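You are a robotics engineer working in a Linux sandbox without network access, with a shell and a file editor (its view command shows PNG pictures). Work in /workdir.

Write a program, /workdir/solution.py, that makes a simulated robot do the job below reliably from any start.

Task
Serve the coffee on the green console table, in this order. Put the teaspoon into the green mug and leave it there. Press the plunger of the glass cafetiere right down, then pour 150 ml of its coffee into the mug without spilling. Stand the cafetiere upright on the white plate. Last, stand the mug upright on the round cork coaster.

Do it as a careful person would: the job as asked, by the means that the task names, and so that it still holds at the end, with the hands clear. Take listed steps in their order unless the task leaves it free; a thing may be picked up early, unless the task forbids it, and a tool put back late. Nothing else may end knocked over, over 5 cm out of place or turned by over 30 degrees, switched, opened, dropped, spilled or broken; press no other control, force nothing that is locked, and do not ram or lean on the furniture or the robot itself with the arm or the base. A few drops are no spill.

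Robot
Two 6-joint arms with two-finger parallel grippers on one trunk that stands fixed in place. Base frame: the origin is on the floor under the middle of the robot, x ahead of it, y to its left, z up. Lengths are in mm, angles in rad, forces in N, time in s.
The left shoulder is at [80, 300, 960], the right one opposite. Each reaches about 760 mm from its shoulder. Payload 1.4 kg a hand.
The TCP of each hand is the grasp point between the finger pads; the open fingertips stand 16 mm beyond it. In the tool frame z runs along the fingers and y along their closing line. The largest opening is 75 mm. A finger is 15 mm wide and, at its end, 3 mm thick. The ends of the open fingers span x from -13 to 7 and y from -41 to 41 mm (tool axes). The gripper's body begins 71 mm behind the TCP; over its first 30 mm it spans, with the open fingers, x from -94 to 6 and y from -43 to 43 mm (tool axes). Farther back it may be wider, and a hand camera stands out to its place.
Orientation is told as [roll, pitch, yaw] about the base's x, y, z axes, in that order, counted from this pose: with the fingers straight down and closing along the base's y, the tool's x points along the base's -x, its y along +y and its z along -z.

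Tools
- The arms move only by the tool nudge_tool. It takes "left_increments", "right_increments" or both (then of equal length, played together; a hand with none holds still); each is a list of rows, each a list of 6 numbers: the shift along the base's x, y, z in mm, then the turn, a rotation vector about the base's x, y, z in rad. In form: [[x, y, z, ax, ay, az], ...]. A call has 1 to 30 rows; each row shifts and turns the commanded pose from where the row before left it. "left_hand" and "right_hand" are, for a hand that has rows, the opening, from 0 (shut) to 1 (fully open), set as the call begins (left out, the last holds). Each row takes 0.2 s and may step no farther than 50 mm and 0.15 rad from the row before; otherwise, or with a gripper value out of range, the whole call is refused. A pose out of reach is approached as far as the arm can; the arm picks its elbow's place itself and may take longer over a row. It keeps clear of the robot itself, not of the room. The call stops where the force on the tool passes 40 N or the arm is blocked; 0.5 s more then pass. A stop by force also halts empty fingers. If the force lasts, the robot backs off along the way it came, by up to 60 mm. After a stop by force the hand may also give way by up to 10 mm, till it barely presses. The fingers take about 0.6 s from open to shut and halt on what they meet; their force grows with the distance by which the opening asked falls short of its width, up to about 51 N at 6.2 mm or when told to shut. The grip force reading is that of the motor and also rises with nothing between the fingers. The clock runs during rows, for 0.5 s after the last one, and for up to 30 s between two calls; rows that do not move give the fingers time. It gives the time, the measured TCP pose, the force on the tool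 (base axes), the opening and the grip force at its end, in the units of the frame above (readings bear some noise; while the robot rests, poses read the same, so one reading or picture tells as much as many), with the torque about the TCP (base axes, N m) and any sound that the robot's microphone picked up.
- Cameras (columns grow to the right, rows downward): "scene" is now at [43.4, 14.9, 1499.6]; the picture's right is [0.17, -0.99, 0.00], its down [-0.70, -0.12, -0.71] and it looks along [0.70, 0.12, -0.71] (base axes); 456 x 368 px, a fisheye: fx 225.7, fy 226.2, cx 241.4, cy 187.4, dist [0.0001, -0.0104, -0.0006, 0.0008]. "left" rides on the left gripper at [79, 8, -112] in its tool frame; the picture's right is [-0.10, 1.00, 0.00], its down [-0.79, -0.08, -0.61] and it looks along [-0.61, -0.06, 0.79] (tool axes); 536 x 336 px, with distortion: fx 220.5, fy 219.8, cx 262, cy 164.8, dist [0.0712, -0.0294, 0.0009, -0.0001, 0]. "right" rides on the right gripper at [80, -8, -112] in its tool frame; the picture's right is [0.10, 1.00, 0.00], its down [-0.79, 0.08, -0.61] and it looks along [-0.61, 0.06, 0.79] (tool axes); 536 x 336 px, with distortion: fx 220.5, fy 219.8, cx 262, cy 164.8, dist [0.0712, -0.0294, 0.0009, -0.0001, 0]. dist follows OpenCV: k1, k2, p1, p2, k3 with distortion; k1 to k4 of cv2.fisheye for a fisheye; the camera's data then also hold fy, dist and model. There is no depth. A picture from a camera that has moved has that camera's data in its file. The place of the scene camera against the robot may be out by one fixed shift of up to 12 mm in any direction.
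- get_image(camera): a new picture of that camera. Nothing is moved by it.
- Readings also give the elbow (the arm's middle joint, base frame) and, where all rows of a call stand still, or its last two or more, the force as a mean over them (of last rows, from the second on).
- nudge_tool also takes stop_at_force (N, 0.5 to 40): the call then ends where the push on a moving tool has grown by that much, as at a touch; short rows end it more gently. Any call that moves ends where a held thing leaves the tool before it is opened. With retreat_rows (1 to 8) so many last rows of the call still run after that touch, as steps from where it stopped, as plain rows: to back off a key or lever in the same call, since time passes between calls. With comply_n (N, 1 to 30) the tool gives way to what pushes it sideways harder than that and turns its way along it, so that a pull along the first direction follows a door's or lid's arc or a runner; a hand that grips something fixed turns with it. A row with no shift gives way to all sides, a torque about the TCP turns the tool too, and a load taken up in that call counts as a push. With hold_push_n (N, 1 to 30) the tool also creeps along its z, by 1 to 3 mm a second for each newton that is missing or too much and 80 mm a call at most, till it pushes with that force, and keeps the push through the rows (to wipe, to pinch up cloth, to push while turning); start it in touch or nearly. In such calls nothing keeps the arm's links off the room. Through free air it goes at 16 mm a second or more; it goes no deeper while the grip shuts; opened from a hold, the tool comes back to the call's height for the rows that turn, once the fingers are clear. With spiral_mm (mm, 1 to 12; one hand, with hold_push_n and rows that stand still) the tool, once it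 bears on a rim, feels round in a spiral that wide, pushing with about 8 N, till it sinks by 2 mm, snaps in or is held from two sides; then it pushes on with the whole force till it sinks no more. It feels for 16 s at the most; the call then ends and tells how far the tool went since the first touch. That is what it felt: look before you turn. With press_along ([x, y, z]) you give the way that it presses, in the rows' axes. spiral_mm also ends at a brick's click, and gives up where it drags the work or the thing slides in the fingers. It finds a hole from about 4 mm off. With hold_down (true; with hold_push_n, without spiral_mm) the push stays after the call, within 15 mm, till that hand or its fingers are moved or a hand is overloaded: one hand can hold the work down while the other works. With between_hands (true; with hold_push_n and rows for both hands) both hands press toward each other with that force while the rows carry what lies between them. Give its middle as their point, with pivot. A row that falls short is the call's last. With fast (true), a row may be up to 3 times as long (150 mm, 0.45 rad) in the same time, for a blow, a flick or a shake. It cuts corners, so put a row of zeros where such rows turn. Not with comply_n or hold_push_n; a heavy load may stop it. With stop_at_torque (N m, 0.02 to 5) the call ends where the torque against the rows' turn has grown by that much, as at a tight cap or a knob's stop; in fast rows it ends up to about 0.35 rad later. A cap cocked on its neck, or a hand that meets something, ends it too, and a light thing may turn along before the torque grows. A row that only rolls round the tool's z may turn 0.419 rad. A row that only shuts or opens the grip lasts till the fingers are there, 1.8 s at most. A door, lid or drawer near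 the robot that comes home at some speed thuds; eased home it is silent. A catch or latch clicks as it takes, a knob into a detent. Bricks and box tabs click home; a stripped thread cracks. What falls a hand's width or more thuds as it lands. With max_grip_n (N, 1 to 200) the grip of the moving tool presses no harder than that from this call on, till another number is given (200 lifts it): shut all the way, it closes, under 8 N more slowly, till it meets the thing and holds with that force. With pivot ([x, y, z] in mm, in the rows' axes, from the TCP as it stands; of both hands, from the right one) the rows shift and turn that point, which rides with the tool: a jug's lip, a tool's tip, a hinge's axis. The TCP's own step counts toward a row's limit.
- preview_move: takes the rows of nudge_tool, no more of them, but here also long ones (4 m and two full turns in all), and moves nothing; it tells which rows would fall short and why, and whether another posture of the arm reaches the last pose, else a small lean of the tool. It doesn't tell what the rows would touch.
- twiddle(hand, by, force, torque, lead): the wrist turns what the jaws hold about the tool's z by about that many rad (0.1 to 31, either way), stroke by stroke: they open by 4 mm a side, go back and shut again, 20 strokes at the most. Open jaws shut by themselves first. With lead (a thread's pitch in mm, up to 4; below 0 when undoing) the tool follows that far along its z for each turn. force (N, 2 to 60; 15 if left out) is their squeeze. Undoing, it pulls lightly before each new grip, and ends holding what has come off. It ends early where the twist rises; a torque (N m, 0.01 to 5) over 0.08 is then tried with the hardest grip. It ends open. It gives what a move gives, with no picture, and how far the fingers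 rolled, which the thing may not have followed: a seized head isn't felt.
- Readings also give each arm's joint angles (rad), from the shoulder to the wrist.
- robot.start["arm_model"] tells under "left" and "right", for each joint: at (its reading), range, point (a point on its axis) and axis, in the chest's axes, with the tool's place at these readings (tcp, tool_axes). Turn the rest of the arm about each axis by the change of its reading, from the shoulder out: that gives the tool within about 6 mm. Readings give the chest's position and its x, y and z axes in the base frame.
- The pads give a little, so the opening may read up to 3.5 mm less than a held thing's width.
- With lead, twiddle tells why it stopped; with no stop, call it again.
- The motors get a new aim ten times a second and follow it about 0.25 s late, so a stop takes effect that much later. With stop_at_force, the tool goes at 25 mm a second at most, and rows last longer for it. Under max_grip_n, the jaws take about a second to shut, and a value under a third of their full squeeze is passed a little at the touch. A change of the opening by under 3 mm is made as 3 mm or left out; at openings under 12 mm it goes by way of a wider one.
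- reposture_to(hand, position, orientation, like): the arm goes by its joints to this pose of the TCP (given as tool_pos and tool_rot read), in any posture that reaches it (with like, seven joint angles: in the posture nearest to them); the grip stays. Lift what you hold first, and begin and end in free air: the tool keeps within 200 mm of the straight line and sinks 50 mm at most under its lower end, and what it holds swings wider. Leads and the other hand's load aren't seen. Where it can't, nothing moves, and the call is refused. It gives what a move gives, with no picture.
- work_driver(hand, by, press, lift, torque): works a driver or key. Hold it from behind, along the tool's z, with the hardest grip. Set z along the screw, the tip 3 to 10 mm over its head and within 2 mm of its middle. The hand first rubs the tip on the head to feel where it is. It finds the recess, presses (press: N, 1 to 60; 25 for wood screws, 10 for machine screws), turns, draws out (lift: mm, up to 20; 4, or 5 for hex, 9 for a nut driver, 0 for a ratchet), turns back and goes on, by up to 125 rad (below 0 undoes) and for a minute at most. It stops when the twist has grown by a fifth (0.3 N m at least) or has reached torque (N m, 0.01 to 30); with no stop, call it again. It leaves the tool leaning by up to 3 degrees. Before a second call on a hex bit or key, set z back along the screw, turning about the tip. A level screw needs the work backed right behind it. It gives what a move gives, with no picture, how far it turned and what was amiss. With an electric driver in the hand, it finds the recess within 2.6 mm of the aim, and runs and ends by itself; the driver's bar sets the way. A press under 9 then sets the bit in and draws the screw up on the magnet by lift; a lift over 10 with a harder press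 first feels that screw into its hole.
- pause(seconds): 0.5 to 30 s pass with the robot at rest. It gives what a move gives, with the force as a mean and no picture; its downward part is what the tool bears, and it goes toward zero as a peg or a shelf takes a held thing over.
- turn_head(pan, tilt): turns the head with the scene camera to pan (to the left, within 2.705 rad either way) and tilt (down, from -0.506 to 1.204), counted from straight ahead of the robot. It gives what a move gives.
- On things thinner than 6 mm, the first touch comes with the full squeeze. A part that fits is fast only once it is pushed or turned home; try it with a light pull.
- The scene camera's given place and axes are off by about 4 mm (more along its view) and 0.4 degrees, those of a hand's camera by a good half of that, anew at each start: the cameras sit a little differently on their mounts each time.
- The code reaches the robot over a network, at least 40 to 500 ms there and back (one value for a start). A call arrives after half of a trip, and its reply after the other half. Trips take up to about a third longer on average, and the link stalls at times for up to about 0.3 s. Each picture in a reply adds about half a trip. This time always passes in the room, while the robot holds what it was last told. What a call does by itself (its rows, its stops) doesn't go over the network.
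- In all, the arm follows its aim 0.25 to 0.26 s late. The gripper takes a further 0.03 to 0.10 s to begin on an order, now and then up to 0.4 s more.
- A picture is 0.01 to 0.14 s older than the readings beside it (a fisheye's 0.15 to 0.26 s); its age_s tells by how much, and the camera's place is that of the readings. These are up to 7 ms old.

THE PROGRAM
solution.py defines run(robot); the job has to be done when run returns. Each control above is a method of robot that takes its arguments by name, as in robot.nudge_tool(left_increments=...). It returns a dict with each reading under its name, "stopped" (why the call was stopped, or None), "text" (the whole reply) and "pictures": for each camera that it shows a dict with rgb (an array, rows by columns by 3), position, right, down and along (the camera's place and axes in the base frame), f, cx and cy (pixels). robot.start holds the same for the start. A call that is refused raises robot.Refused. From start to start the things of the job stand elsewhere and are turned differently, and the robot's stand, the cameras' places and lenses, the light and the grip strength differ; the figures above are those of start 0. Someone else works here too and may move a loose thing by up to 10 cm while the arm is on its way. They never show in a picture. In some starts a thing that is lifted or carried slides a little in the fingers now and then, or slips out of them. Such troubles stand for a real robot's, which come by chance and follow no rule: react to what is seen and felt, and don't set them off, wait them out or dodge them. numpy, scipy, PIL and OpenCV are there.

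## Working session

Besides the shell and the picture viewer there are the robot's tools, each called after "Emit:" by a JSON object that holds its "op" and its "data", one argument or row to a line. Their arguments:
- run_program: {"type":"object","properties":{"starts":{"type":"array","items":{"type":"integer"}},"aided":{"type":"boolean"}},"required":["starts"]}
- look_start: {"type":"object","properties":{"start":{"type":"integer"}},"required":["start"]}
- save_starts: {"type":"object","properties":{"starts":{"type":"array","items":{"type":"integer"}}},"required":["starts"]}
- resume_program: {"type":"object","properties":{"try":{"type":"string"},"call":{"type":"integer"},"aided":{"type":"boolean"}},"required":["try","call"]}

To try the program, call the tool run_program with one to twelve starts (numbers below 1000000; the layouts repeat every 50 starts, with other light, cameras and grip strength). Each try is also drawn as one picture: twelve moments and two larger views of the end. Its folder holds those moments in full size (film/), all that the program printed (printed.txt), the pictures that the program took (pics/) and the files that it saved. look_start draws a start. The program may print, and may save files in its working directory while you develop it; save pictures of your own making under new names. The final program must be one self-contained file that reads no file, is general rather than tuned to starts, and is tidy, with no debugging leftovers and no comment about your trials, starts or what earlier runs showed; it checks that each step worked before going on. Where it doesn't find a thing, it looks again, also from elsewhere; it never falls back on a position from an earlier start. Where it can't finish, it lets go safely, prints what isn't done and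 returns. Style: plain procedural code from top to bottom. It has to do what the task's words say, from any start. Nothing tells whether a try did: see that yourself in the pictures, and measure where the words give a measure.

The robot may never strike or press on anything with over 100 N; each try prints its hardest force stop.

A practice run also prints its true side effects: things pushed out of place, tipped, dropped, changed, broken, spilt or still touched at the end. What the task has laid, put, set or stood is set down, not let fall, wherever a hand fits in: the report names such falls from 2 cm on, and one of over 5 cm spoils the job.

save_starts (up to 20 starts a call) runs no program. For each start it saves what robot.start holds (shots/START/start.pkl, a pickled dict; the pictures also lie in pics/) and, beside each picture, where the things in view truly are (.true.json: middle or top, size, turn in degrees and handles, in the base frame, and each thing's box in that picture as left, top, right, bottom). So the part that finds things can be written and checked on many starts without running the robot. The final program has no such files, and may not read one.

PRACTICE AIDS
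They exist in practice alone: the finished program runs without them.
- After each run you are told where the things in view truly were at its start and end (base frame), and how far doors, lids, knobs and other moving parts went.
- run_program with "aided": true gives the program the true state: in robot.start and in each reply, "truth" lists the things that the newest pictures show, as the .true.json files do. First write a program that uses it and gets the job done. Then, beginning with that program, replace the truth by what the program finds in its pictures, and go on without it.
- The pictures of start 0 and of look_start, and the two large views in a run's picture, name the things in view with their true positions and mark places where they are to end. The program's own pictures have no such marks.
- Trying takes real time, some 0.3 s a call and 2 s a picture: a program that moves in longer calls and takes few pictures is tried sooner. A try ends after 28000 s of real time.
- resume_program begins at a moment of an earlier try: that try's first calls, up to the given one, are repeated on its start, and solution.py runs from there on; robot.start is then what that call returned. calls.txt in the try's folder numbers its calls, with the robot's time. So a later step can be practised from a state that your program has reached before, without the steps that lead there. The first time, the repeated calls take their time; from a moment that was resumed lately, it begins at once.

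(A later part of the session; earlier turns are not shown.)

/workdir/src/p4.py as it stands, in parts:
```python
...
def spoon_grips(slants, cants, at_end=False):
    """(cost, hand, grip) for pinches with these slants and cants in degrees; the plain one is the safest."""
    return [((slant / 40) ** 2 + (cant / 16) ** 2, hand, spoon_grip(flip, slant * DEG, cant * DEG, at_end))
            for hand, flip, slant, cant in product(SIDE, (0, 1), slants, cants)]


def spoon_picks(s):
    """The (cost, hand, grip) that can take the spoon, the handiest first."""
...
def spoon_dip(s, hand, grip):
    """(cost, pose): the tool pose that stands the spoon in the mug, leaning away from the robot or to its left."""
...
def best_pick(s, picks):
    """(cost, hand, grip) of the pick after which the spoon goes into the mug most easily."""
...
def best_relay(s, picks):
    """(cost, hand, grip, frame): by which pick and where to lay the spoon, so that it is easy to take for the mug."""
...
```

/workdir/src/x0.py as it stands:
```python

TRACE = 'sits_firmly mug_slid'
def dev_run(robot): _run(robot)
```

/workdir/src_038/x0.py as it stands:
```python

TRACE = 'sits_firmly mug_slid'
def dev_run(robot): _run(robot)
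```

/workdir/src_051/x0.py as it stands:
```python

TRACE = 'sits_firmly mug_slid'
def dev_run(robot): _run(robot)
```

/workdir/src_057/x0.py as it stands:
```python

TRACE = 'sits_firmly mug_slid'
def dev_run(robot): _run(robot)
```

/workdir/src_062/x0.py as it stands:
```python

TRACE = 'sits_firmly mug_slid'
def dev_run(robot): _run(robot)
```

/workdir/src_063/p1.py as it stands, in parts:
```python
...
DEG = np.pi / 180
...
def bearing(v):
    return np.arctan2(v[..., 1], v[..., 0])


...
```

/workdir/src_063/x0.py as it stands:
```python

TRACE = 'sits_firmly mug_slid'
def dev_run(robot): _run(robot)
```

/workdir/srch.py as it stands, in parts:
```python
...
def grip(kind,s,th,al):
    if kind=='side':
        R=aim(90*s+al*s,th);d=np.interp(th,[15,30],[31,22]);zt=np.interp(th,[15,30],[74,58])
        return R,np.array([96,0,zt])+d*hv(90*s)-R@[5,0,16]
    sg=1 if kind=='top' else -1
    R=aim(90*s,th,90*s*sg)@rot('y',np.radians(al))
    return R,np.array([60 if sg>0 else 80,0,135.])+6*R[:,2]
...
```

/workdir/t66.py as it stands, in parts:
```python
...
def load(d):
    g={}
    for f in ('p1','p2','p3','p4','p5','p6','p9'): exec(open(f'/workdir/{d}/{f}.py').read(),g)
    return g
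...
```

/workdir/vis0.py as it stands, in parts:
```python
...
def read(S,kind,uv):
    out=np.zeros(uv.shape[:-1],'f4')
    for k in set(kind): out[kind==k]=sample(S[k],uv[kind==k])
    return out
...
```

```bash
cd /workdir; grep -E "AT |move_mug|spoon_into|Not done" runs/064_start202/log.txt | cut -c1-220; cat src/x3.py; cat sim.py
```

```text
  12.9 AT coaster [648.3 297.2   2. ] mug [ 583.5  112.  -110.7] plate [ 541.3 -328.7   -0.1] pot [ 637.6 -114.9   65.5] spoon [534.2 -72.9  47.2] knob 327.0 lean None ml 0
  12.9 spoon_into_mug
  12.9   move_mug (3.69,<[-28. -29.  92.] h136 p35 r-0>,[525.  136.   -3.5])
  71.9 -> spoon_into_mug False
  77.9 AT coaster [649.6 297.4  -4. ] mug [528.9 142.3 167. ] plate [ 542.3 -328.2   -0.1] pot [ 637.9 -114.6   65.6] spoon [534.8 -71.8  47.3] knob 327.0 lean None ml 0
  77.9 spoon_into_mug
  77.9   move_mug (8.72,<[ -4. -40.  92.] h174 p48 r0>,[575.  108.    2.9])
 134.8 -> spoon_into_mug False
 141.1 AT coaster [647.9 297.7  -4. ] mug [ 580.   108.3 -180.7] plate [ 542.  -328.    -0.3] pot [ 637.4 -114.3   65.7] spoon [534.4 -71.3  47.2] knob 327.0 lean None ml 0
 141.1 spoon_into_mug
 141.1   move_mug (4.20,<[ -3. -40.  92.] h176 p48 r0>,[500.  164.   -3.1])
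 196.8 -> spoon_into_mug False
 201.5 AT coaster [648.5 299.1  -4. ] mug [ 499.6  161.3 -171.1] plate [ 541.9 -327.9   -0.4] pot [ 637.3 -114.    65.9] spoon [534.1 -71.   47.5] knob 327.0 lean None ml 0
 201.5 spoon_into_mug
 201.5   move_mug (4.85,<[-18. -36.  92.] h154 p48 r-0>,[500. 136.  -3.])
 255.6 -> spoon_into_mug False
 260.1 AT coaster [647.7 298.5  -3.9] mug [ 499.7  135.5 -158.8] plate [ 541.8 -327.7   -0.5] pot [ 637.2 -113.8   65.9] spoon [533.7 -70.8  47.4] knob 327.0 lean None ml 0
 260.1 spoon_into_mug
 260.1   move_mug (3.22,<[-18. -36.  92.] h153 p48 r-0>,[525.  136.   -3.3])
 283.3 -> spoon_into_mug False
 288.7 AT coaster [647.  298.7  -3.9] mug [ 541.4   66.8 -160.5] plate [ 541.6 -327.7   -0.6] pot [ 637.1 -113.8   65.7] spoon [533.8 -70.7  47.3] knob 327.0 lean None ml 0
 288.7 spoon_into_mug
 288.7   move_mug (3.46,<[-20. -35.  92.] h150 p48 r0>,[525.  136.   -3.3])
 345.4 -> spoon_into_mug False
 351.1 AT coaster [646.  298.9  -3.9] mug [ 524.4  142.7 -179.3] plate [ 541.3 -327.7   -0.8] pot [ 636.6 -113.9   65.8] spoon [533.8 -70.8  47.2] knob 327.0 lean None ml 0
 351.1 spoon_into_mug
 351.1   move_mug (8.72,<[-13. -38.  92.] h161 p48 r0>,[575.  108.   -3.1])
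 404.2 -> spoon_into_mug False
 410.5 AT coaster [645.6 298.9  -3.9] mug [ 579.   105.4 -166.9] plate [ 541.3 -327.5   -0.9] pot [ 636.5 -113.5   65.8] spoon [533.6 -70.6  47.3] knob 327.0 lean None ml 0
 410.5 spoon_into_mug
 410.5   move_mug (3.09,<[-13. -38.  92.] h161 p48 r0>,[500.  136.   -3.4])
 461.5 -> spoon_into_mug False
 466.3 AT coaster [645.5 299.   -3.9] mug [ 500.   136.  -196.9] plate [ 541.4 -327.6   -0.9] pot [ 636.8 -113.8   65.9] spoon [533.7 -70.6  47.3] knob 327.0 lean None ml 0

TRACE = 'sits_firmly'
CANDS = open('/workdir/resume.txt').read().split()
def dev_run(robot):
    here = np.array(robot.start['pictures']['right']['position'])
    ss = [restore(robot, c) for c in CANDS]
    s = min(ss, key=lambda s: length(np.array(s.views[-1].picture['position']) - here)); _S[0] = s
    log('resumed', length(np.array(s.views[-1].picture['position']) - here))
    fresh = dict(missed={}, drained=False, regrips=0)
    for k, v in fresh.items(): vars(s).setdefault(k, v)
    globals()['begin'] = lambda r: s
    steps = [(spoon_into_mug, 8), (press_plunger, 6), (pour_coffee, 5), (pot_onto_plate, 4), (serve, 4)]
    first = 0 if s.lean is None else 1 if s.knob > KNOB_DOWN else 2 if s.poured < 140 else 3
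    for a, n in steps[first:]:
        if not achieve(s, a, n): print('failed', a); break
    for h in SIDE: rest(s, h)
# kinematic whole-program simulation with stubbed vision.  sim.py "range(50)" [chaos seed]
exec(open('/workdir/dv.py').read());exec(open('/workdir/src/p9.py').read())
import traceback,os,warnings;warnings.simplefilter('ignore')
VERB=int(os.environ.get('V',0))
class W: pass
def table_shift(T):
    for k,y in(('middle',-140),('left',176),('right',-457)):
        if k+' console drawer' in T: c=T[k+' console drawer']['centre'];return np.array([c[0]-547,c[1]-y])
def foot_at(y):
    y=y-W.sh[1]
    return W.sh[0]+np.select([y>460,y>215,y>-235,y>-450,y>-740],[999,830,710,635,670],999)
def true_clutter():
    ys=np.arange(-660,680,40.);return np.array([(min(920,foot_at(y-18),foot_at(y+18))+35,y,35,TABLE+240,0) for y in ys])
def bare_table(s,m,r):
    P=m[:2]+np.vstack([k*r*toward(np.arange(12)*np.pi/6)[:,:2] for k in(.5,1)])
    ok=(P[:,0]>380+W.sh[0])&(P[:,0]<foot_at(P[:,1]))&(P[:,1]<460+W.sh[1])
    for n,rr in(('plate',100),('coaster',50)): ok&=length(P-W.T[n][:2])>rr
    return ok.mean()>.85
def note(*a):
    W.notes.append(' '.join(map(str,a)))
    if VERB: print(*a,flush=True)
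def setr(s,hand,pose,gap=None):
    r=s.reading=dict(s.reading);r[hand+'_tool_pos']=pose[0];r[hand+'_tool_rot']=Rotation.from_matrix(pose[1]@np.diag([-1.,1,-1])).as_euler('xyz');r['stopped']=None;r[hand+'_gripper_force']=50
    if gap is not None: r[hand+'_finger_gap']=gap
def true_solids(s,ign):
    t=SimpleNamespace(known=set(W.T)-({'spoon'} if W.lean is not None or W.held=='spoon' else set()),x=s.x,knob=W.knob,lean=W.lean,clutter=true_clutter())
    return obstacles(t,ign,W.T)
def follow(s,hand,poses,weights=None,creeping=False,**o):
    arm=s.arm[hand];caller=[f.name for f in traceback.extract_stack()][::-1];trav='travel' in caller[:2]
    if hand+'_hand' in o: setr(s,hand,read_pose(s.reading,hand),75*o[hand+'_hand'])
    near=min(('mug','pot','spoon'),key=lambda n:min(length((p[0][:2]-W.T[n][:2]+(70*toward(W.T[n][2])[:2] if n=='spoon' else 0))) for p in(poses[-1],arm.goal)))
    ign=[] if trav else [near]+(['spoon'] if 'dip_spoon' in caller else [])
    if W.held and W.hand==hand: ign.append(W.held)
    sol=true_solids(s,ign);oth=balls_now(s,other_hand(hand));who=[c for c in caller if c not in('follow','slide','haul','settle','g')][:2]
    worst=500;jm=9
    for p in poses:
        q=joints_for(hand,p);jm=min(jm,joint_margin(q));c=clearance(hand,q,sol,oth,finger_gap(s,hand),arm.balls if trav else NO_BALLS)
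        if W.held in BODY and W.hand==hand:
            f=compose(p,inverse(arm.grip))
            if f[1][2,2]>.99 and 'set_down' not in caller and 'let_go' not in caller: c=min(c,room_beside(W.held,np.r_[f[0][:2],bearing(f[1][:,0])],f[0][2]-TABLE,sol)+0)
        worst=min(worst,c)
    if worst<0 or jm<-.02: note('!%s<%s %s c%.0f j%.2f'%(*who,hand[0],worst,jm))
    if trav and len(poses)>45: note('long%d'%len(poses))
    W.rows+=len(poses);arm.goal=poses[-1];arm.weight=arm.weight if weights is None else weights[-1]
    lag=give(hand,poses[-1],(arm.weight,arm.centre)) if arm.weight>0 else 0
    if lag>66 and 'set_down' not in caller: note('lag%.0f<%s'%(lag,who[0]))
    setr(s,hand,poses[-1])
    if W.held and W.hand==hand:
        f=compose(poses[-1],W.inhand);W.T[W.held]=np.r_[f[0][:2],bearing(f[1][:,0]) if W.held=='spoon' else bearing(f[1][:,1])-np.pi/2];W.tilt=np.arccos(f[1][2,2]);W.f=f
        if W.chaos and W.slips and W.rng.random()<.12 and (W.held=='spoon' or W.tilt<.2) and 'set_down' not in caller and free(s,W.held,W.T[W.held]):
            note('SLIP',W.held);W.slips-=1;W.T[W.held]=W.T[W.held]+W.rng.normal(0,[4,4,.15]);W.held=None;setr(s,hand,poses[-1],0);return 'left'
    if trav and W.chaos and W.shoves and W.rng.random()<.12 and not(W.held=='pot' and W.ml<100):
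        for _ in range(20):
            n=W.rng.choice([k for k in THINGS if k!=W.held and(k!='spoon' or W.lean is None)]);sp=W.T[n]+np.r_[W.rng.uniform(40,100)*toward(W.rng.uniform(0,7))[:2],0]
            if free(s,n,sp,15) and free(s,n,W.T[n]) and min(room_around(balls_now(s,h),np.array(cylinders(n,sp,W.knob))) for h in SIDE)>15:
                note('SHOVE',n,(sp-W.T[n])[:2].round());W.T[n]=sp;W.shoves-=1;break
def free(s,n,sp,room=0):
    c=np.array(cylinders(n,sp));return room_beside(n,sp,0,true_solids(s,[n]))>room and (c[:,0]-c[:,2]).min()>380+W.sh[0] and (c[:,1]+c[:,2]).max()<460+W.sh[1]
def set_fingers(s,hand,gap):
    p=true_pose(s,hand);c=[f.name for f in traceback.extract_stack()]
    if gap==0:
        n='spoon' if 'pinch_spoon' in c else 'mug' if 'lift_mug' in c else 'pot'
        if length((W.T[n]-s.x[SLOT[n]])[:2])<12:
            gap={'spoon':7,'mug':7,'pot':12}[n]
            if 'take_knob' in c: gap=24;W.k0=bearing(p[1][:,2])
            else: W.held,W.hand=n,hand;W.inhand=compose(inverse(p),(np.r_[W.T[n][:2],s.base[n]],spin(UP*W.T[n][2])))
    else:
        if 'twist_pot' in c and finger_gap(s,hand)==24: W.T['pot']=W.T['pot']+[0,0,wrap(bearing(p[1][:,2])-W.k0)]
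        if W.held=='spoon' and W.f[1][2,0]<-.7: W.lean=bearing(-W.f[1][:,0])-W.T['mug'][2]
        elif W.held=='spoon' and p[0][2]>TABLE+40: note('!DROP spoon')
        W.held=None
    setr(s,hand,p,gap);return gap
def see(s,n): s.x[SLOT[n]]=W.T[n]+W.rng.normal(0,[1,1,.02])*W.chaos;s.known.add(n)
def off(s,n): return length((W.T[n]-s.x[SLOT[n]])[:2])
def survey(s):
    for h in SIDE: rest(s,h)
    for h in SIDE:
        if not at_rest(s,h): note('!NOREST',h)
    s.known=set();s.handled=set();W.surveys+=1
    for n in THINGS:
        if n!='spoon' or W.lean is None: see(s,n)
    for n in BODY: s.base[n]=floor_at(s,s.x[SLOT[n]])
    s.front=380+W.sh[0];s.clutter=true_clutter();s.views=W.views;return True
def take(s,c): return None
def undisturbed(s): return all(off(s,n)<15 for n in s.known)
def measure(s,v,n): return off(s,n)<15
def has_moved(s,n):
    if off(s,n)<15: return False
    see(s,n);return True
def mug_slid(s,h): return 0
def sits_firmly(s,b):
    if W.chaos and W.slips and W.rng.random()<.2: note("SLID");W.slips-=1;s.arm[b].slid=True;return False
    return True
def mug_in_view(s,v): return place(s,'mug')
def spoon_lean(s,v,m): return None if W.lean is None else W.lean+W.T['mug'][2]
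def coffee_in_mug(s,v,m): return W.ml
def watch_pour(s): s.poured=W.ml=max(W.ml,(W.tilt/DEG-62)*18);return True
def push_home(s,hand,h,p):
    follow(s,hand,[knob_pose(s,k,h,p) for k in np.linspace(s.knob,KNOB_DOWN,8)]);W.knob=KNOB_DOWN;return 118
def knob_height(s,v): return W.knob
def traced(name,fmt=None):
    f=globals()[name]
    def g(s,*a,**k):
        t0=time.time();r=f(s,*a,**k);m=fmt(s,a,r) if fmt else name
        if m: note(m)
        if time.time()-t0>8 and name=='travel': note('slow%d'%(time.time()-t0))
        return r
    globals()[name]=g
traced('travel',lambda s,a,r:r and '!travel '+r);traced('lay_spoon',lambda s,a,r:'relay');traced('move_mug',lambda s,a,r:'move%.1f'%a[0][0]);traced('twist_pot',lambda s,a,r:'tw%.0f'%(a[0]/DEG)+('' if r else '!'))
traced('peeping_pose',lambda s,a,r:'!nopeep' if r is None else None);traced('low_way',lambda s,a,r:'!nolow' if r is None else None);traced('plate_spot',lambda s,a,r:'!noplate' if r is None else 'pl%.0f'%(r[2]/DEG))
traced('fill_mug',lambda s,a,r:'EDGE%.0f/g%.0f,%.0f'%(pouring_spot(s,a[0])[0]-s.front,*[give('right',compose(pouring_frame(place(s,'mug'),a[0],t),POT_GRIP),POT_LOAD) for t in(0,FIRST_TILT)]));traced('draw_spoon',lambda s,a,r:'draw%d'%r);traced('best_pick',lambda s,a,r:'P%.1f'%r[0]);traced('best_relay',lambda s,a,r:'R%.1f'%r[0])
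traced('legs_of',lambda s,a,r:s.held=='pot' and 'legs%s'%[len(k) for k in r])
def simulate(i,seed):
    st,T=load(i);W.T=truth(T);W.sh=table_shift(T);W.lean=W.held=None;W.knob=KNOB_UP;W.ml=W.rows=W.surveys=0;W.notes=[];W.chaos=seed>0;W.rng=np.random.default_rng(seed*100+i);W.slips=2;W.shoves=1
    s0=state(st);s0.reading=dict(st,left_finger_gap=0);v=make_view(s0,'left',st['pictures']['left']);W.views=[None,v]
    rb=SimpleNamespace(start=st,pause=lambda **k:W.s.reading)
    b=begin
    def bb(r): W.s=b(r);return W.s
    globals()['begin']=bb;t0=time.time()
    try: run(rb)
    except Exception: note('EXC',traceback.format_exc()[-500:])
    globals()['begin']=b
    ok=W.lean is not None and abs(W.ml-150)<12 and length((W.T['pot']-W.T['plate'])[:2])<20 and length((W.T['mug']-W.T['coaster'])[:2])<15
    n=[];[n.append(k) for k in W.notes if not n or n[-1]!=k]
    print('%2d'%i,'ok' if ok else 'FAIL','r%d s%d %ds'%(W.rows,W.surveys,time.time()-t0),'|'.join(n)[:400],flush=True)
if __name__=='__main__':
    for i in eval(sys.argv[1]): simulate(i,int(sys.argv[2]) if len(sys.argv)>2 else 0)
```

View /workdir/runs/064_start202/film.png

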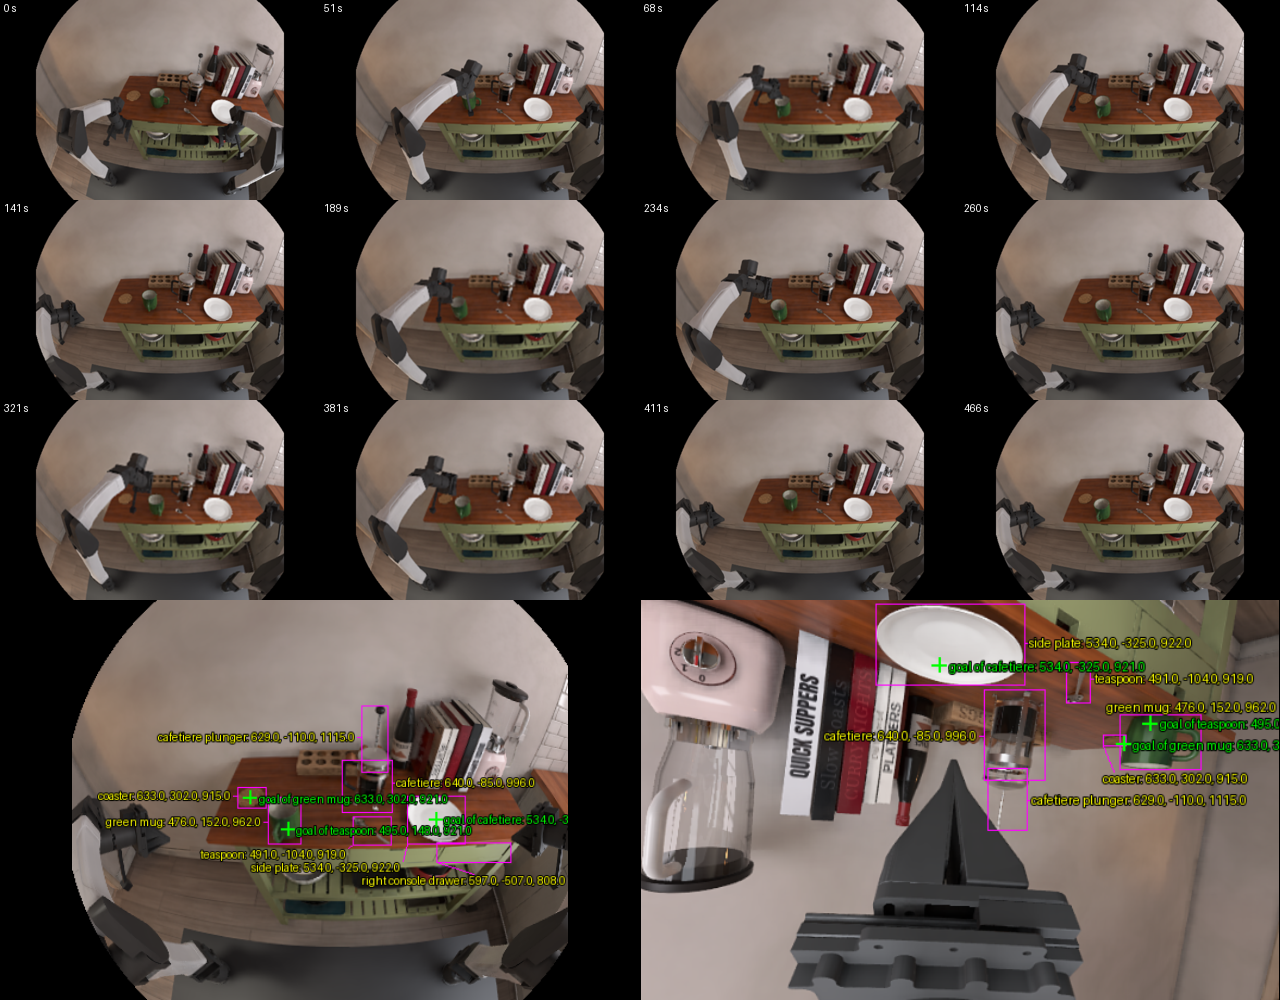

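```bash
cd /workdir; cat dv.py | head -40; grep -n "def restore" -A14 src/x0.py; cat src/p1.py
```

```text
# offline helpers
import pickle,time,sys
for f in('p1','p2'): exec(open(f'/workdir/src/{f}.py').read())
from common import load
np.set_printoptions(precision=2,suppress=True,linewidth=170)
def state(st):
    s=SimpleNamespace(reading=st,x=np.zeros(45),cov=np.diag(SPREAD**2),known=set(),knob=KNOB_UP,base=dict.fromkeys(THINGS,TABLE),lean=None,held=None,handled=set(),poured=0.,seen={},clutter=np.zeros((0,5)))
    s.mount={h:compose(inverse(read_pose(st,h)),camera_as_read(st['pictures'][h])) for h in SIDE};return s
def truth(T):
    o={}
    for k,n,d in(('mug','green mug',-20.5),('pot','cafetiere',-28),('spoon','teaspoon',48),('plate','side plate',0),('coaster','coaster',0)):
        if n in T: t=T[n];a=t['yaw']*DEG;o[k]=np.r_[(np.array(t['centre'])+d*toward(a))[:2],a]
    return o
def draw(s,v,names,sc=2):
    im=cv2.resize(v.picture['rgb'][:,:,::-1],None,fx=sc,fy=sc,interpolation=cv2.INTER_CUBIC)
    cv2.drawContours(im,[np.int32(k*sc) for k in cv2.findContours(np.isnan(v.shades[0]).astype('u1'),0,1)[0]],-1,(255,128,0),1)
    if names:
      sh,px,n=expected_edges(s,v,{k:outline(s,k) for k in names},lambda st:(camera_pose(v,s.x),[thing_pose(s,k) for k in names]),np.zeros(1))[:3];d,w=find_edges(v,sh,px,n,2)
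      for a,b in zip(px,w): cv2.circle(im,tuple(np.clip((a+.5)*sc-.5,-9,2999).round().astype(int)),1,(0,255,255) if b>.25 else (255,0,255),-1)
    return im
def logs(i,run='020'):
    log,st=pickle.load(open(f'/workdir/runs/{run}_start{i}/log.pkl','rb'));return log,st,truth(load(i%50)[1])
for f in('p3','p4','p5','p6'): exec(open(f'/workdir/src/{f}.py').read())
def layout(i):
    st,T=load(i);s=state(st);tr=truth(T)
    s.arm={h:SimpleNamespace(command=None,goal=None,trim=np.zeros(6),way=np.zeros(6),weight=0.,centre=np.zeros(3),balls=np.zeros((0,4))) for h in SIDE}
    for k in THINGS: s.x[SLOT[k]]=tr[k];s.known.add(k)
    s.views=[make_view(s,'scene',st['pictures']['scene'])];return s
"""Serve coffee: spoon into the mug, press the plunger, pour 150 ml, cafetiere onto the plate, mug onto the coaster.

Lengths are in mm and angles in rad. A pose is a pair (position, rotation matrix) in the base frame.
"""
from itertools import product, takewhile
from types import SimpleNamespace

import cv2
import numpy as np
from scipy.ndimage import grey_opening, map_coordinates
from scipy.sparse.csgraph import dijkstra
from scipy.spatial.transform import Rotation

DEG = np.pi / 180
EX, EY, UP = LEVEL = np.eye(3)
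TABLE = 912.0
SIDE = {"left": 1.0, "right": -1.0}


# ---------------------------------------------------------------- geometry

def length(v):
    return np.linalg.norm(v, axis=-1)


def unit(v):
    return v / (length(v)[..., None] + 1e-9)


def ramp(x, zero, one):
    return np.clip((x - zero) / (one - zero), 0, 1)


def wrap(angle):
    return (angle + np.pi) % (2 * np.pi) - np.pi


def by_cost(plans):
    """Plans (cost, ...), the cheapest first."""
    return sorted(plans, key=lambda plan: plan[0])


def cheapest(plans):
    """The cheapest of some plans (cost, what); (inf, None) if none has a finite cost."""
    return by_cost([(np.inf, None), *plans])[0]


def toward(angle):
    """Level unit vectors with these bearings."""
    return np.stack([np.cos(angle), np.sin(angle), np.zeros_like(angle)], -1)


def bearing(v):
    return np.arctan2(v[..., 1], v[..., 0])


def spin(vector):
    """Rotation matrix of a rotation vector."""
    return cv2.Rodrigues(np.asarray(vector, float))[0]


def turn_between(a, b):
    return Rotation.from_matrix(b @ a.T).as_rotvec()


def yawed(points, angle):
    """Points turned about the vertical; the angles broadcast against them."""
    c, s = np.cos(angle), np.sin(angle)
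    x, y, z = np.moveaxis(points, -1, 0)
    return np.stack(np.broadcast_arrays(c * x - s * y, s * x + c * y, z), -1)


def aim(heading, pitch, roll=0.0):
    """Tool axes for fingers that point along a bearing, pitched down from level; unrolled, the camera is below."""
    return spin(UP * heading) @ spin(EY * (np.pi / 2 + pitch)) @ spin(UP * roll)


def compose(a, b):
    return a[0] + a[1] @ b[0], a[1] @ b[1]


def inverse(a):
    return -a[0] @ a[1], a[1].T


def shifted(pose, shift):
    return pose[0] + shift, pose[1]


def between_poses(a, b, share):
    return a[0] + (b[0] - a[0]) * share, spin(turn_between(a[1], b[1]) * share) @ a[1]


def line(a, b, step=30.0, turn=0.12):
    """Poses on the straight way from a (left out) to b."""
    n = int(max(1, np.ceil(length(b[0] - a[0]) / step), np.ceil(length(turn_between(a[1], b[1])) / turn)))
    return [between_poses(a, b, share) for share in np.arange(1, n + 1) / n]


# ---------------------------------------------------------------- the arms

UPPER_ARM, FOREARM, WRIST_LINK, ELBOW_BEND = 264.0, 252.3, 74.0, 0.2401
WRIST_TO_TCP = np.array([44.0, 0.0, 166.3])
JOINT_LOW = np.array([-1.7, -1.4, 0.75, -1.5, -1.5, -2.0])
JOINT_HIGH = np.array([1.7, 1.6, 2.9, 1.5, 1.5, 2.0])
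LEEWAY = np.array([0.1, 0.1, 0.35, 0.03, 0.03, 0.05])         # of the commands beyond that range
STIFFNESS = np.array([80.0, 80.0, 80.0, 10.0, 10.0, 10.0])      # N m per rad
FRICTION = np.array([0.25, 0.45, 0.55, 0.5, 0.4, 0.35]) * DEG    # by how much a moving joint trails,
LOAD_FRICTION = 0.04                                             # and its share of what a load bends it


def shoulder(hand):
    return np.array([60.0, 300.0 * SIDE[hand], 960.0])


def skeleton(hand, q):
    """A point on each joint's axis, the axes, and the tool pose."""
    ahead, across = toward(q[0]), toward(q[0] + np.pi / 2)
    slopes = np.array([q[1], q[1] + q[2] - ELBOW_BEND, q[1] + q[2] + q[3]])
    links = np.outer(np.sin(slopes), ahead) + np.outer(np.cos(slopes), UP)
    points = shoulder(hand) + np.cumsum([0 * UP, 20 * ahead, UPPER_ARM * links[0], FOREARM * links[1],
                                         WRIST_LINK * links[2], 0 * UP], 0)
    wrist = spin(UP * q[0]) @ spin(EY * slopes[2])
    tool = wrist @ spin(EX * q[4]) @ spin(UP * q[5])
    axes = np.array([UP, across, across, across, wrist[:, 0], tool[:, 2]])
    return points, axes, (points[5] + tool @ WRIST_TO_TCP, tool)


def tool_pose(hand, q):
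    return skeleton(hand, q)[2]


def joints_for(hand, pose):
    """Joint angles for a tool pose; out of reach, the elbow comes out straight, which is beyond its range."""
    wrist = pose[0] - pose[1] @ WRIST_TO_TCP - shoulder(hand)
    swing = bearing(wrist)
    m = spin(-UP * swing) @ pose[1]
    slope = np.arctan2(m[0, 2], m[2, 2]) % (2 * np.pi)
    out = np.hypot(wrist[0], wrist[1]) - 20 - WRIST_LINK * np.sin(slope)
    up = wrist[2] - WRIST_LINK * np.cos(slope)
    bend = np.arccos(np.clip((out ** 2 + up ** 2 - UPPER_ARM ** 2 - FOREARM ** 2) / (2 * UPPER_ARM * FOREARM), -1, 1))
    lift = np.arctan2(out, up) - np.arctan2(FOREARM * np.sin(bend), UPPER_ARM + FOREARM * np.cos(bend))
    return np.array([swing, lift, bend + ELBOW_BEND, slope - lift - bend - ELBOW_BEND,
                     -np.arcsin(np.clip(m[1, 2], -1, 1)), np.arctan2(m[1, 0], m[1, 1])])


def joint_margin(q):
    return min(np.min(q - JOINT_LOW), np.min(JOINT_HIGH - q))


def read_pose(reading, hand):
    rotation = Rotation.from_euler("xyz", reading[hand + "_tool_rot"]).as_matrix() @ np.diag([-1.0, 1.0, -1.0])
    return np.array(reading[hand + "_tool_pos"], float), rotation


def sag(hand, q, weight, centre):
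    """How far the command must lead each joint to bear a weight (N) at a point of the tool frame."""
    points, axes, (tcp, tool) = skeleton(hand, q)
    return weight * np.cross(axes, tcp + tool @ centre - points)[:, 2] / 1000 / STIFFNESS


def hand_balls(gap):
    """Balls (x, y, z, radius) in the tool frame that cover the fingers, the gripper and its camera."""
    finger = [(1, 2, 11, 5), (-1, 4, -2, 8), (-5, 7, -18, 12), (-8, 12, -38, 15), (-12, 16, -56, 19),
              (-28, 7, -22, 10), (-44, 10, -42, 15), (-50, 14, -58, 18), (-78, 10, -60, 15)]
    fingers = [(x, side * (gap / 2 + y), z, r) for side in (-1, 1) for x, y, z, r in finger]
    body = [(x, y, -86, 22) for x in (-14, -44, -74) for y in (-28, 0, 28)]
    return np.array(fingers + body + [(-44, 0, -125, 34), (20, 0, -125, 14), (50, 0, -125, 12), (84, 0, -124, 19)])


def arm_balls(hand, q, gap):
    """Balls (x, y, z, radius) in the base frame that cover an arm, from the fingertips to the shoulder."""
    points, axes, (tcp, tool) = skeleton(hand, q)
    balls = hand_balls(gap)
    balls[:, :3] = tcp + balls[:, :3] @ tool.T
    slope = q[1] + q[2] + np.pi / 2
    crook = points[2] - 60 * (toward(q[0]) * np.sin(slope) + UP * np.cos(slope))
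    links = [(points[4] - 60 * axes[4], points[4], 3, 40), (points[4], points[3], 3, 42),
             (points[3], crook, 7, 42), (crook, points[2], 2, 55), (points[2], points[1], 6, 45)]
    return np.vstack([balls] + [np.c_[np.linspace(a, b, n), np.full(n, r)] for a, b, n, r in links])
```

```bash
cd /workdir; export OMP_NUM_THREADS=1 OPENBLAS_NUM_THREADS=1; grep -n "restore" -B1 -A12 src/x0.py | head -70; cat src/p3.py
```

```text
# ---------------------------------------------------------------- moving
# The joints are soft and read with an offset, so each command is the wanted pose plus leads for the offsets, the
# friction, the load, and a trim that is learnt from where the arm comes to rest.

NO_BALLS = np.zeros((0, 4))


def true_pose(s, hand):
    return tool_pose(hand, true_joints(s, hand))


def finger_gap(s, hand):
    return s.reading[hand + "_finger_gap"]


def follow(s, hand, poses, weights=None, creeping=False, **options):
    """Lead the tool through poses, bearing the given weight at each. Gives the reason if the arm was stopped.

    Creeping, a joint that has got a little ahead is not turned back, which would be a jerk.
    """
    arm, rows, anchor = s.arm[hand], [], joints_for(hand, poses[0]) if creeping else true_joints(s, hand)
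    for pose, weight in zip(poses, [arm.weight] * len(poses) if weights is None else weights):
        q = joints_for(hand, pose)
        moves = np.abs(q - anchor) > 0.12 * DEG
        arm.way, anchor = np.where(moves, np.sign(q - anchor), arm.way), np.where(moves, q, anchor)
        lead = sag(hand, q, weight, arm.centre)
        q = q - s.x[SLOT[hand]] + arm.trim + lead + (FRICTION + LOAD_FRICTION * np.abs(lead)) * arm.way
        q = np.clip(q, JOINT_LOW - LEEWAY, JOINT_HIGH + LEEWAY)
        for command in line(arm.command, tool_pose(hand, q), 49, 0.149):
            rows.append(np.r_[command[0] - arm.command[0], turn_between(arm.command[1], command[1])].tolist())
            arm.command = command
        arm.goal, arm.weight = pose, weight
    for first in range(0, len(rows), 30):
        s.reading = s.robot.nudge_tool(**{hand + "_increments": rows[first:first + 30]}, **options)
        stopped, short = s.reading["stopped"], next((key for key in s.reading if "out of reach" in key), None)
        if stopped or short:
            q = joints_for(hand, read_pose(s.reading, hand))
            if not stopped:         # only a stop takes the lead for the load away
                q = q + sag(hand, q, arm.weight, arm.centre)
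            arm.command, arm.goal = tool_pose(hand, q), true_pose(s, hand)
            arm.trim, arm.way = np.zeros(6), np.zeros(6)
            return stopped or short
    return None


def slide(s, hand, goal, step=20.0, turn=0.1, **options):
    """Move the tool straight to a pose."""
    return follow(s, hand, line(s.arm[hand].goal, goal, step, turn), **options)


def give(hand, pose, load):
    """By how many mm the command must lead a pose to bear a load. Beyond about 90, a call ends as blocked."""
    q = joints_for(hand, pose)
    return length(tool_pose(hand, q + sag(hand, q, *load))[0] - pose[0])


def pose_error(s, hand):
    """How far the tool is from its goal: mm, with a degree counting as two."""
    now, goal = true_pose(s, hand), s.arm[hand].goal
    return max(length(now[0] - goal[0]), 2 * length(turn_between(now[1], goal[1])) / DEG)


def learn_trim(s, hand):
    """Learn from where the tool has come to rest, free of contact: first its load's weight, then the trim."""
    arm, q = s.arm[hand], true_joints(s, hand)
    miss = joints_for(hand, arm.goal) - q
    miss -= np.where(miss * arm.way < 0, np.clip(miss, -FRICTION, FRICTION), 0)     # turning back mends this much
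    if arm.weight > 0:
        per_newton = sag(hand, q, 1.0, arm.centre) * np.sqrt(STIFFNESS)
        extra = np.clip(0.8 * per_newton @ (miss * np.sqrt(STIFFNESS)) / (per_newton @ per_newton), -1.5, 1.5)
        arm.weight, miss = arm.weight + extra, miss - sag(hand, q, extra, arm.centre)
    arm.trim = arm.trim + 0.7 * np.clip(miss, -0.05, 0.05)


def settle(s, hand, tolerance=2.5, tries=3):
    """Trim the command until the tool, free of contact, rests at its goal."""
    arm = s.arm[hand]
    for _ in range(tries):
        if pose_error(s, hand) < tolerance:
            break
        learn_trim(s, hand)
        follow(s, hand, [arm.goal])


def set_fingers(s, hand, gap):
    """Open the fingers to a gap in mm, or shut them with 0, and give the gap that they reach."""
    s.reading = s.robot.nudge_tool(**{hand + "_increments": [[0.0] * 6] * 3, hand + "_hand": gap / 75.0})
    return finger_gap(s, hand)


def cylinders(name, spot, knob=KNOB_UP):
    """Upright cylinders (x, y, radius, top, bottom) that cover a thing standing at a spot (x, y, yaw)."""
    parts = {"mug": [(0, 43, 100, 0), (55, 10, 92, 22), (74, 10, 88, 30)], "plate": [(0, 100, 20, 0)],
             "pot": [(0, 52, 192, 0), (0, 58, 20, 0), (0, 13, knob + 12, 0), (62, 9, 144, 24), (78, 9, 144, 30),
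                     (93, 9, 142, 34)], "coaster": [(0, 50, 6, 0)],
             "spoon": [(0, 22, 12, 0), (-42, 16, 15, 0), (-73, 16, 8, 0), (-104, 16, 4, 0)]}[name]
    return [(*(spot[:2] + out * toward(spot[2])[:2]), radius, TABLE + top, TABLE + bottom)
            for out, radius, top, bottom in parts]


def obstacles(s, ignore=(), spots=None):
    """Cylinders for the robot's trunk, the clutter and the things, some of which may be given other spots."""
    found = [(0.0, 0.0, 110.0, 1600.0, 0.0), *s.clutter]
    for name in sorted(s.known - set(ignore)):
        spot = (spots or {}).get(name, s.x[SLOT[name]])
        found += cylinders(name, spot, s.knob)
        if name == "mug" and s.lean is not None:
            found.append((*(spot[:2] + 40 * toward(spot[2] + s.lean)[:2]), 20.0, TABLE + 140, TABLE + 90))
    return np.array(found)


def room_beside(name, spot, lift, solids):
    """The least gap between a thing, lifted so far at a spot, and the solids that it does not pass over."""
    own = np.array(cylinders(name, spot))[:, None]
    gaps = length(own[..., :2] - solids[:, :2]) - own[..., 2] - solids[:, 2]
    return np.min(np.where(own[..., 4] + lift > solids[:, 3] + 3, 500, gaps))


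def room_around(balls, solids):
    """The least distance from balls to upright cylinders."""
    sideways = length(balls[:, None, :2] - solids[:, :2]) - solids[:, 2]
    above = balls[:, None, 2] - solids[:, 3]
    distance = np.hypot(np.maximum(sideways, 0), np.maximum(above, 0)) + np.minimum(np.maximum(sideways, above), 0)
    return np.min(distance - balls[:, 3:])


def room_between(a, b):
    return np.min(length(a[:, None, :3] - b[:, :3]) - a[:, 3:] - b[:, 3])


def other_hand(hand):
    return "right" if hand == "left" else "left"


def balls_now(s, hand):
    return arm_balls(hand, true_joints(s, hand), finger_gap(s, hand))


def clearance(hand, q, solids, other, gap, carried=NO_BALLS):
    """The least room between an arm, with what it carries, and the table, the solids and the other arm."""
    tcp, tool = tool_pose(hand, q)
    balls = np.vstack([arm_balls(hand, q, gap), np.c_[tcp + carried[:, :3] @ tool.T, carried[:, 3]]])
    over_table = balls[(balls[:, 0] + balls[:, 3] > 300) & (balls[:, 3] > 10)]      # the fingertips may touch it
    return min(room_around(balls, solids), room_between(balls, other),
               np.min(over_table[:, 2] - over_table[:, 3] - TABLE, initial=500))


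def rows_between(a, b):
    """How many rows it takes to go from one set of joint angles to another."""
    change = np.abs(b - a)
    return np.maximum(change[..., :3].sum(-1) / 0.09, change[..., 3:].sum(-1) / 0.14)


def stopovers(hand, start, goal):
    """Joint angles for poses that are raised and drawn in from the ends of a way, and for others strewn along it."""
    chance, poses = np.random.default_rng(0), []
    for pose, (back, rise) in product((start, goal), ((0, 60), (60, 30), (0, 130), (50, 130), (130, 60), (130, 180))):
        poses.append(shifted(pose, back * unit((shoulder(hand) - pose[0]) * [1, 1, 0]) + rise * UP))
    for share in np.clip(np.linspace(-0.2, 1.2, 90), 0, 1):
        point, axes = between_poses(start, goal, share)
        shift, turn = chance.uniform([-170, -110, 10], [10, 110, 230]), chance.normal(0, 0.35, 3)
        poses.append((point + shift, spin(turn) @ axes))
    return [np.clip(joints_for(hand, pose), JOINT_LOW + 0.05, JOINT_HIGH - 0.05) for pose in poses]


def shortest_way(ends, stops, clear):
    """The joint angles, row by row, of the shortest clear way between two ends by any of these stops, or None."""
    nodes, legs = np.array(ends + [q for q in stops if clear(q)]), {}
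    rows = np.ceil(rows_between(nodes[:, None], nodes) + 1e-6).astype(int)
    costs = rows + 2.0
    while True:
        onward, a, way = dijkstra(costs, indices=1, return_predecessors=True)[1], 0, []
        if onward[0] < 0:
            return None
        while a != 1:
            b = onward[a]
            if (a, b) not in legs:
                halves = np.linspace(nodes[a], nodes[b], 2 * rows[a, b] + 1)
                if not all(clear(q) for q in halves[1:-1]):
                    costs[a, b] = costs[b, a] = np.inf
                    break
                legs[a, b] = list(halves[2::2])
            a, way = b, way + legs[a, b]
        else:
            return way


def travel(s, hand, goal, gap=None):
    """Go to a pose through free air, with all the room that can be had. Gives the reason if it did not get there."""
    solids, other, carried = obstacles(s), balls_now(s, other_hand(hand)), s.arm[hand].balls
    start, width = true_pose(s, hand), max(finger_gap(s, hand), gap or 0)
    over_table = min(start[0][0], goal[0][0], s.front + 30) - 20
    nearest = over_table if len(carried) else 150
    ends = [joints_for(hand, pose) for pose in (start, goal)]
    at_ends = np.array([clearance(hand, q, solids, other, width, carried) for q in ends])
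    for ample in (25, 12) if len(carried) else (45, 25, 12):
        def clear(q):
            wanted = min(ample, *(at_ends - 5 + ample / 8 * rows_between(q, np.array(ends))))
            return tool_pose(hand, q)[0][0] > nearest and clearance(hand, q, solids, other, width, carried) > wanted

        way = shortest_way(ends, stopovers(hand, start, goal), clear)
        if way:
            s.arm[hand].trim, opening = np.zeros(6), {} if gap is None else {hand + "_hand": gap / 75.0}
            return follow(s, hand, [tool_pose(hand, q) for q in way], **opening)
    return "no clear way"


def rest_pose(hand):
    """Out of the scene camera's way, with the hand's camera facing the table."""
    return np.array([310.0, 410.0 * SIDE[hand], 1100.0]), aim(-25 * DEG * SIDE[hand], 38 * DEG)


def peering_pose(hand):
    """Another place from which the hand's camera sees the table."""
    return np.array([320.0, 270.0 * SIDE[hand], 1170.0]), aim(-12 * DEG * SIDE[hand], 40 * DEG)


RESTING_ARM = {hand: arm_balls(hand, joints_for(hand, rest_pose(hand)), 0) for hand in SIDE}
```

```bash
cd /workdir; export OMP_NUM_THREADS=1 OPENBLAS_NUM_THREADS=1; grep -n "restore\|def snap\|pickle" -A3 src/x0.py | head -70
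```

```text
(no output)
```

```bash
cd /workdir; ls src; cat build.sh; cat src/x0.py; grep -n "restore" -A12 src/d*.py src/z*.py src/q*.py 2>/dev/null | head -50
```

```text
collect.py
dev.py
p1.py
p2.py
p3.py
p4.py
p5.py
p6.py
p9.py
x0.py
x1.py
x2.py
x3.py
x4.py
x5.py
x6.py
x7.py
x8.py
#!/bin/bash
# build.sh            -> final ; build.sh exp.py -> dev build with exp.py (defines TRACE, dev_run)
cd /workdir
if [ -z "$1" ]; then cat src/p[1-9].py > solution.py; else cat src/p[1-9].py "$1" src/dev.py > solution.py; fi
python -m py_compile solution.py && wc -l solution.py

TRACE = 'sits_firmly mug_slid'
def dev_run(robot): _run(robot)
src/dev.py:68:def restore(robot, path):
src/dev.py-69-    s = SimpleNamespace(robot=robot, **{'put_at': np.nan, **pickle.load(open('/workdir/runs/' + path, 'rb'))}); _S[0] = s; return s
src/dev.py-70-for _n in '''undisturbed measure close_in travel set_fingers pinch_spoon draw_spoon lay_spoon dip_spoon spoon_into_mug locate let_go press_plunger take_knob push_home knob_height twist_pot move_mug set_down mug_onto_coaster place_mug has_moved lift_mug peep pour_on take_pot fill_mug stand_on release pour_coffee pot_onto_plate'''.split() + TRACE.split(): _trace(_n)
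src/dev.py-71-_survey, _K = survey, [0]
src/dev.py-72-def survey(s):
src/dev.py-73-    r = _survey(s); _K[0] += 1; snap(s, str(_K[0])); return r
src/dev.py-74-_ml, _part, _lean = coffee_in_mug, find_part, spoon_lean
src/dev.py-75-def coffee_in_mug(s, v, m):
src/dev.py-76-    r = _ml(s, v, m); log('  ' * _depth[0] + 'ML %.0f' % r, 'tilt %.1f' % (np.arccos(held_frame(s, 'right')[1][2, 2]) / DEG) if s.held else ''); return r
src/dev.py-77-def find_part(s, v, n, *a):
src/dev.py-78-    r = _part(s, v, n, *a); log('  ' * _depth[0] + 'part', n, r[0], '%.2f' % r[1]); return r
src/dev.py-79-def spoon_lean(s, v, m):
src/dev.py-80-    r = _lean(s, v, m); log('  ' * _depth[0] + 'LEAN', r and round(r / DEG)); return r
```

```bash
cd /workdir; export OMP_NUM_THREADS=1 OPENBLAS_NUM_THREADS=1; cat > t70.py <<'E'
exec(open('/workdir/dv.py').read())
def rs(p): return SimpleNamespace(**pickle.load(open('/workdir/runs/'+p,'rb')))
def desc(hand,grip):
    a=grip[1];return '%s z[%s] x[%s]'%(hand[0],np.round(a[:,2],2),np.round(a[:,0],2))
if __name__=='__main__':
  for k in sys.argv[2:]:
    s=rs('%s/snap_%s.pkl'%(sys.argv[1],k));t=time.time()
    picks=spoon_picks(s);print(k,'det',s.detours,'front',s.front,'picks',len(picks),[(round(c,2),desc(h,g)) for c,h,g in picks[:3]])
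    print('  best_pick',best_pick(s,picks)[0]);r=best_relay(s,picks);print('  relay',r[0],r[3] and (r[3][0],bearing(r[3][1][:,0])/DEG),time.time()-t)
    print('  dips',[(round(c+spoon_dip(s,h,g)[0],1),h[0]) for c,h,g in spoon_grips((-20,0,20),[0])])
E
python t70.py 064_start202 1 2 3 4 5 6 7 8
```

```text
1 det 0 front 445.0 picks 23 [(0.25, 'r z[[ 0.34 -0.   -0.94]] x[[-0.94 -0.   -0.34]]'), (np.float64(0.33), 'r z[[ 0.17 -0.1  -0.98]] x[[-0.98 -0.02 -0.17]]'), (0.39, 'r z[[ 0.34 -0.1  -0.93]] x[[-0.94 -0.04 -0.34]]')]
  best_pick inf
  relay 9.881188787728195 (array([570., -55., 912.]), np.float64(59.99999999999999)) 7.933875560760498
  dips [(np.float64(0.6), 'l'), (0.0, 'l'), (np.float64(2.3), 'l'), (inf, 'l'), (inf, 'l'), (inf, 'l'), (inf, 'r'), (0.4, 'r'), (np.float64(2.3), 'r'), (inf, 'r'), (inf, 'r'), (inf, 'r')]
2 det 1 front 445.0 picks 23 [(0.25, 'r z[[ 0.34 -0.   -0.94]] x[[-0.94 -0.   -0.34]]'), (np.float64(0.38), 'r z[[ 0.17 -0.1  -0.98]] x[[-0.98 -0.02 -0.17]]'), (0.39, 'r z[[ 0.34 -0.1  -0.93]] x[[-0.94 -0.04 -0.34]]')]
  best_pick inf
  relay 9.877594251083535 (array([570., -55., 912.]), np.float64(59.99999999999999)) 9.366756916046143
  dips [(np.float64(0.3), 'l'), (0.0, 'l'), (np.float64(2.3), 'l'), (np.float64(3.6), 'l'), (inf, 'l'), (inf, 'l'), (np.float64(1.7), 'r'), (0.2, 'r'), (np.float64(2.3), 'r'), (inf, 'r'), (inf, 'r'), (inf, 'r')]
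3 det 2 front 445.0 picks 23 [(0.25, 'r z[[ 0.34 -0.   -0.94]] x[[-0.94 -0.   -0.34]]'), (np.float64(0.37), 'r z[[ 0.17 -0.1  -0.98]] x[[-0.98 -0.02 -0.17]]'), (0.39, 'r z[[ 0.34 -0.1  -0.93]] x[[-0.94 -0.04 -0.34]]')]
  best_pick inf
  relay 9.878406918928004 (array([570., -55., 912.]), np.float64(59.99999999999999)) 8.33540415763855
  dips [(np.float64(0.6), 'l'), (0.0, 'l'), (np.float64(2.3), 'l'), (inf, 'l'), (inf, 'l'), (inf, 'l'), (inf, 'r'), (0.4, 'r'), (np.float64(2.3), 'r'), (inf, 'r'), (inf, 'r'), (inf, 'r')]
4 det 3 front 445.0 picks 23 [(0.25, 'r z[[ 0.34 -0.   -0.94]] x[[-0.94 -0.   -0.34]]'), (np.float64(0.37), 'r z[[ 0.17 -0.1  -0.98]] x[[-0.98 -0.02 -0.17]]'), (0.39, 'r z[[ 0.34 -0.1  -0.93]] x[[-0.94 -0.04 -0.34]]')]
  best_pick inf
  relay 9.877967079879149 (array([570., -55., 912.]), np.float64(59.99999999999999)) 10.006164312362671
  dips [(np.float64(0.3), 'l'), (0.0, 'l'), (np.float64(2.3), 'l'), (np.float64(3.6), 'l'), (inf, 'l'), (inf, 'l'), (np.float64(1.5), 'r'), (0.2, 'r'), (np.float64(2.3), 'r'), (inf, 'r'), (inf, 'r'), (inf, 'r')]
5 det 4 front 445.0 picks 23 [(0.25, 'r z[[ 0.34 -0.   -0.94]] x[[-0.94 -0.   -0.34]]'), (np.float64(0.36), 'r z[[ 0.17 -0.1  -0.98]] x[[-0.98 -0.02 -0.17]]'), (0.39, 'r z[[ 0.34 -0.1  -0.93]] x[[-0.94 -0.04 -0.34]]')]
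  best_pick inf
  relay 9.878852276796856 (array([570., -55., 912.]), np.float64(59.99999999999999)) 9.916703462600708
  dips [(np.float64(0.3), 'l'), (0.0, 'l'), (np.float64(2.3), 'l'), (np.float64(5.0), 'l'), (inf, 'l'), (inf, 'l'), (np.float64(1.3), 'r'), (0.0, 'r'), (np.float64(2.3), 'r'), (inf, 'r'), (inf, 'r'), (inf, 'r')]
6 det 5 front 445.0 picks 23 [(0.25, 'r z[[ 0.34 -0.   -0.94]] x[[-0.94 -0.   -0.34]]'), (np.float64(0.36), 'r z[[ 0.17 -0.1  -0.98]] x[[-0.98 -0.02 -0.17]]'), (0.39, 'r z[[ 0.34 -0.1  -0.93]] x[[-0.94 -0.04 -0.34]]')]
  best_pick inf
  relay 9.878935274379007 (array([570., -55., 912.]), np.float64(59.99999999999999)) 9.345539569854736
  dips [(np.float64(0.5), 'l'), (0.0, 'l'), (np.float64(2.3), 'l'), (inf, 'l'), (inf, 'l'), (inf, 'l'), (np.float64(1.4), 'r'), (0.0, 'r'), (np.float64(2.3), 'r'), (inf, 'r'), (inf, 'r'), (inf, 'r')]
7 det 6 front 445.0 picks 23 [(0.25, 'r z[[ 0.34 -0.   -0.94]] x[[-0.94 -0.   -0.34]]'), (np.float64(0.36), 'r z[[ 0.17 -0.1  -0.98]] x[[-0.98 -0.02 -0.17]]'), (0.39, 'r z[[ 0.34 -0.1  -0.93]] x[[-0.94 -0.04 -0.34]]')]
  best_pick inf
  relay 9.879473404712455 (array([570., -55., 912.]), np.float64(59.99999999999999)) 10.731948137283325
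  dips [(np.float64(0.3), 'l'), (0.0, 'l'), (np.float64(2.3), 'l'), (np.float64(4.1), 'l'), (inf, 'l'), (inf, 'l'), (np.float64(1.5), 'r'), (0.2, 'r'), (np.float64(2.3), 'r'), (inf, 'r'), (inf, 'r'), (inf, 'r')]
8 det 7 front 440.0 picks 23 [(0.25, 'r z[[ 0.34 -0.   -0.94]] x[[-0.94 -0.   -0.34]]'), (np.float64(0.36), 'r z[[ 0.17 -0.1  -0.98]] x[[-0.98 -0.02 -0.17]]'), (0.39, 'r z[[ 0.34 -0.1  -0.93]] x[[-0.94 -0.04 -0.34]]')]
  best_pick inf
  relay 9.893064498326481 (array([540.,  15., 912.]), np.float64(59.99999999999999)) 7.843835353851318
  dips [(np.float64(0.6), 'l'), (0.0, 'l'), (np.float64(2.3), 'l'), (inf, 'l'), (inf, 'l'), (inf, 'l'), (inf, 'r'), (0.4, 'r'), (np.float64(2.3), 'r'), (inf, 'r'), (inf, 'r'), (inf, 'r')]
```

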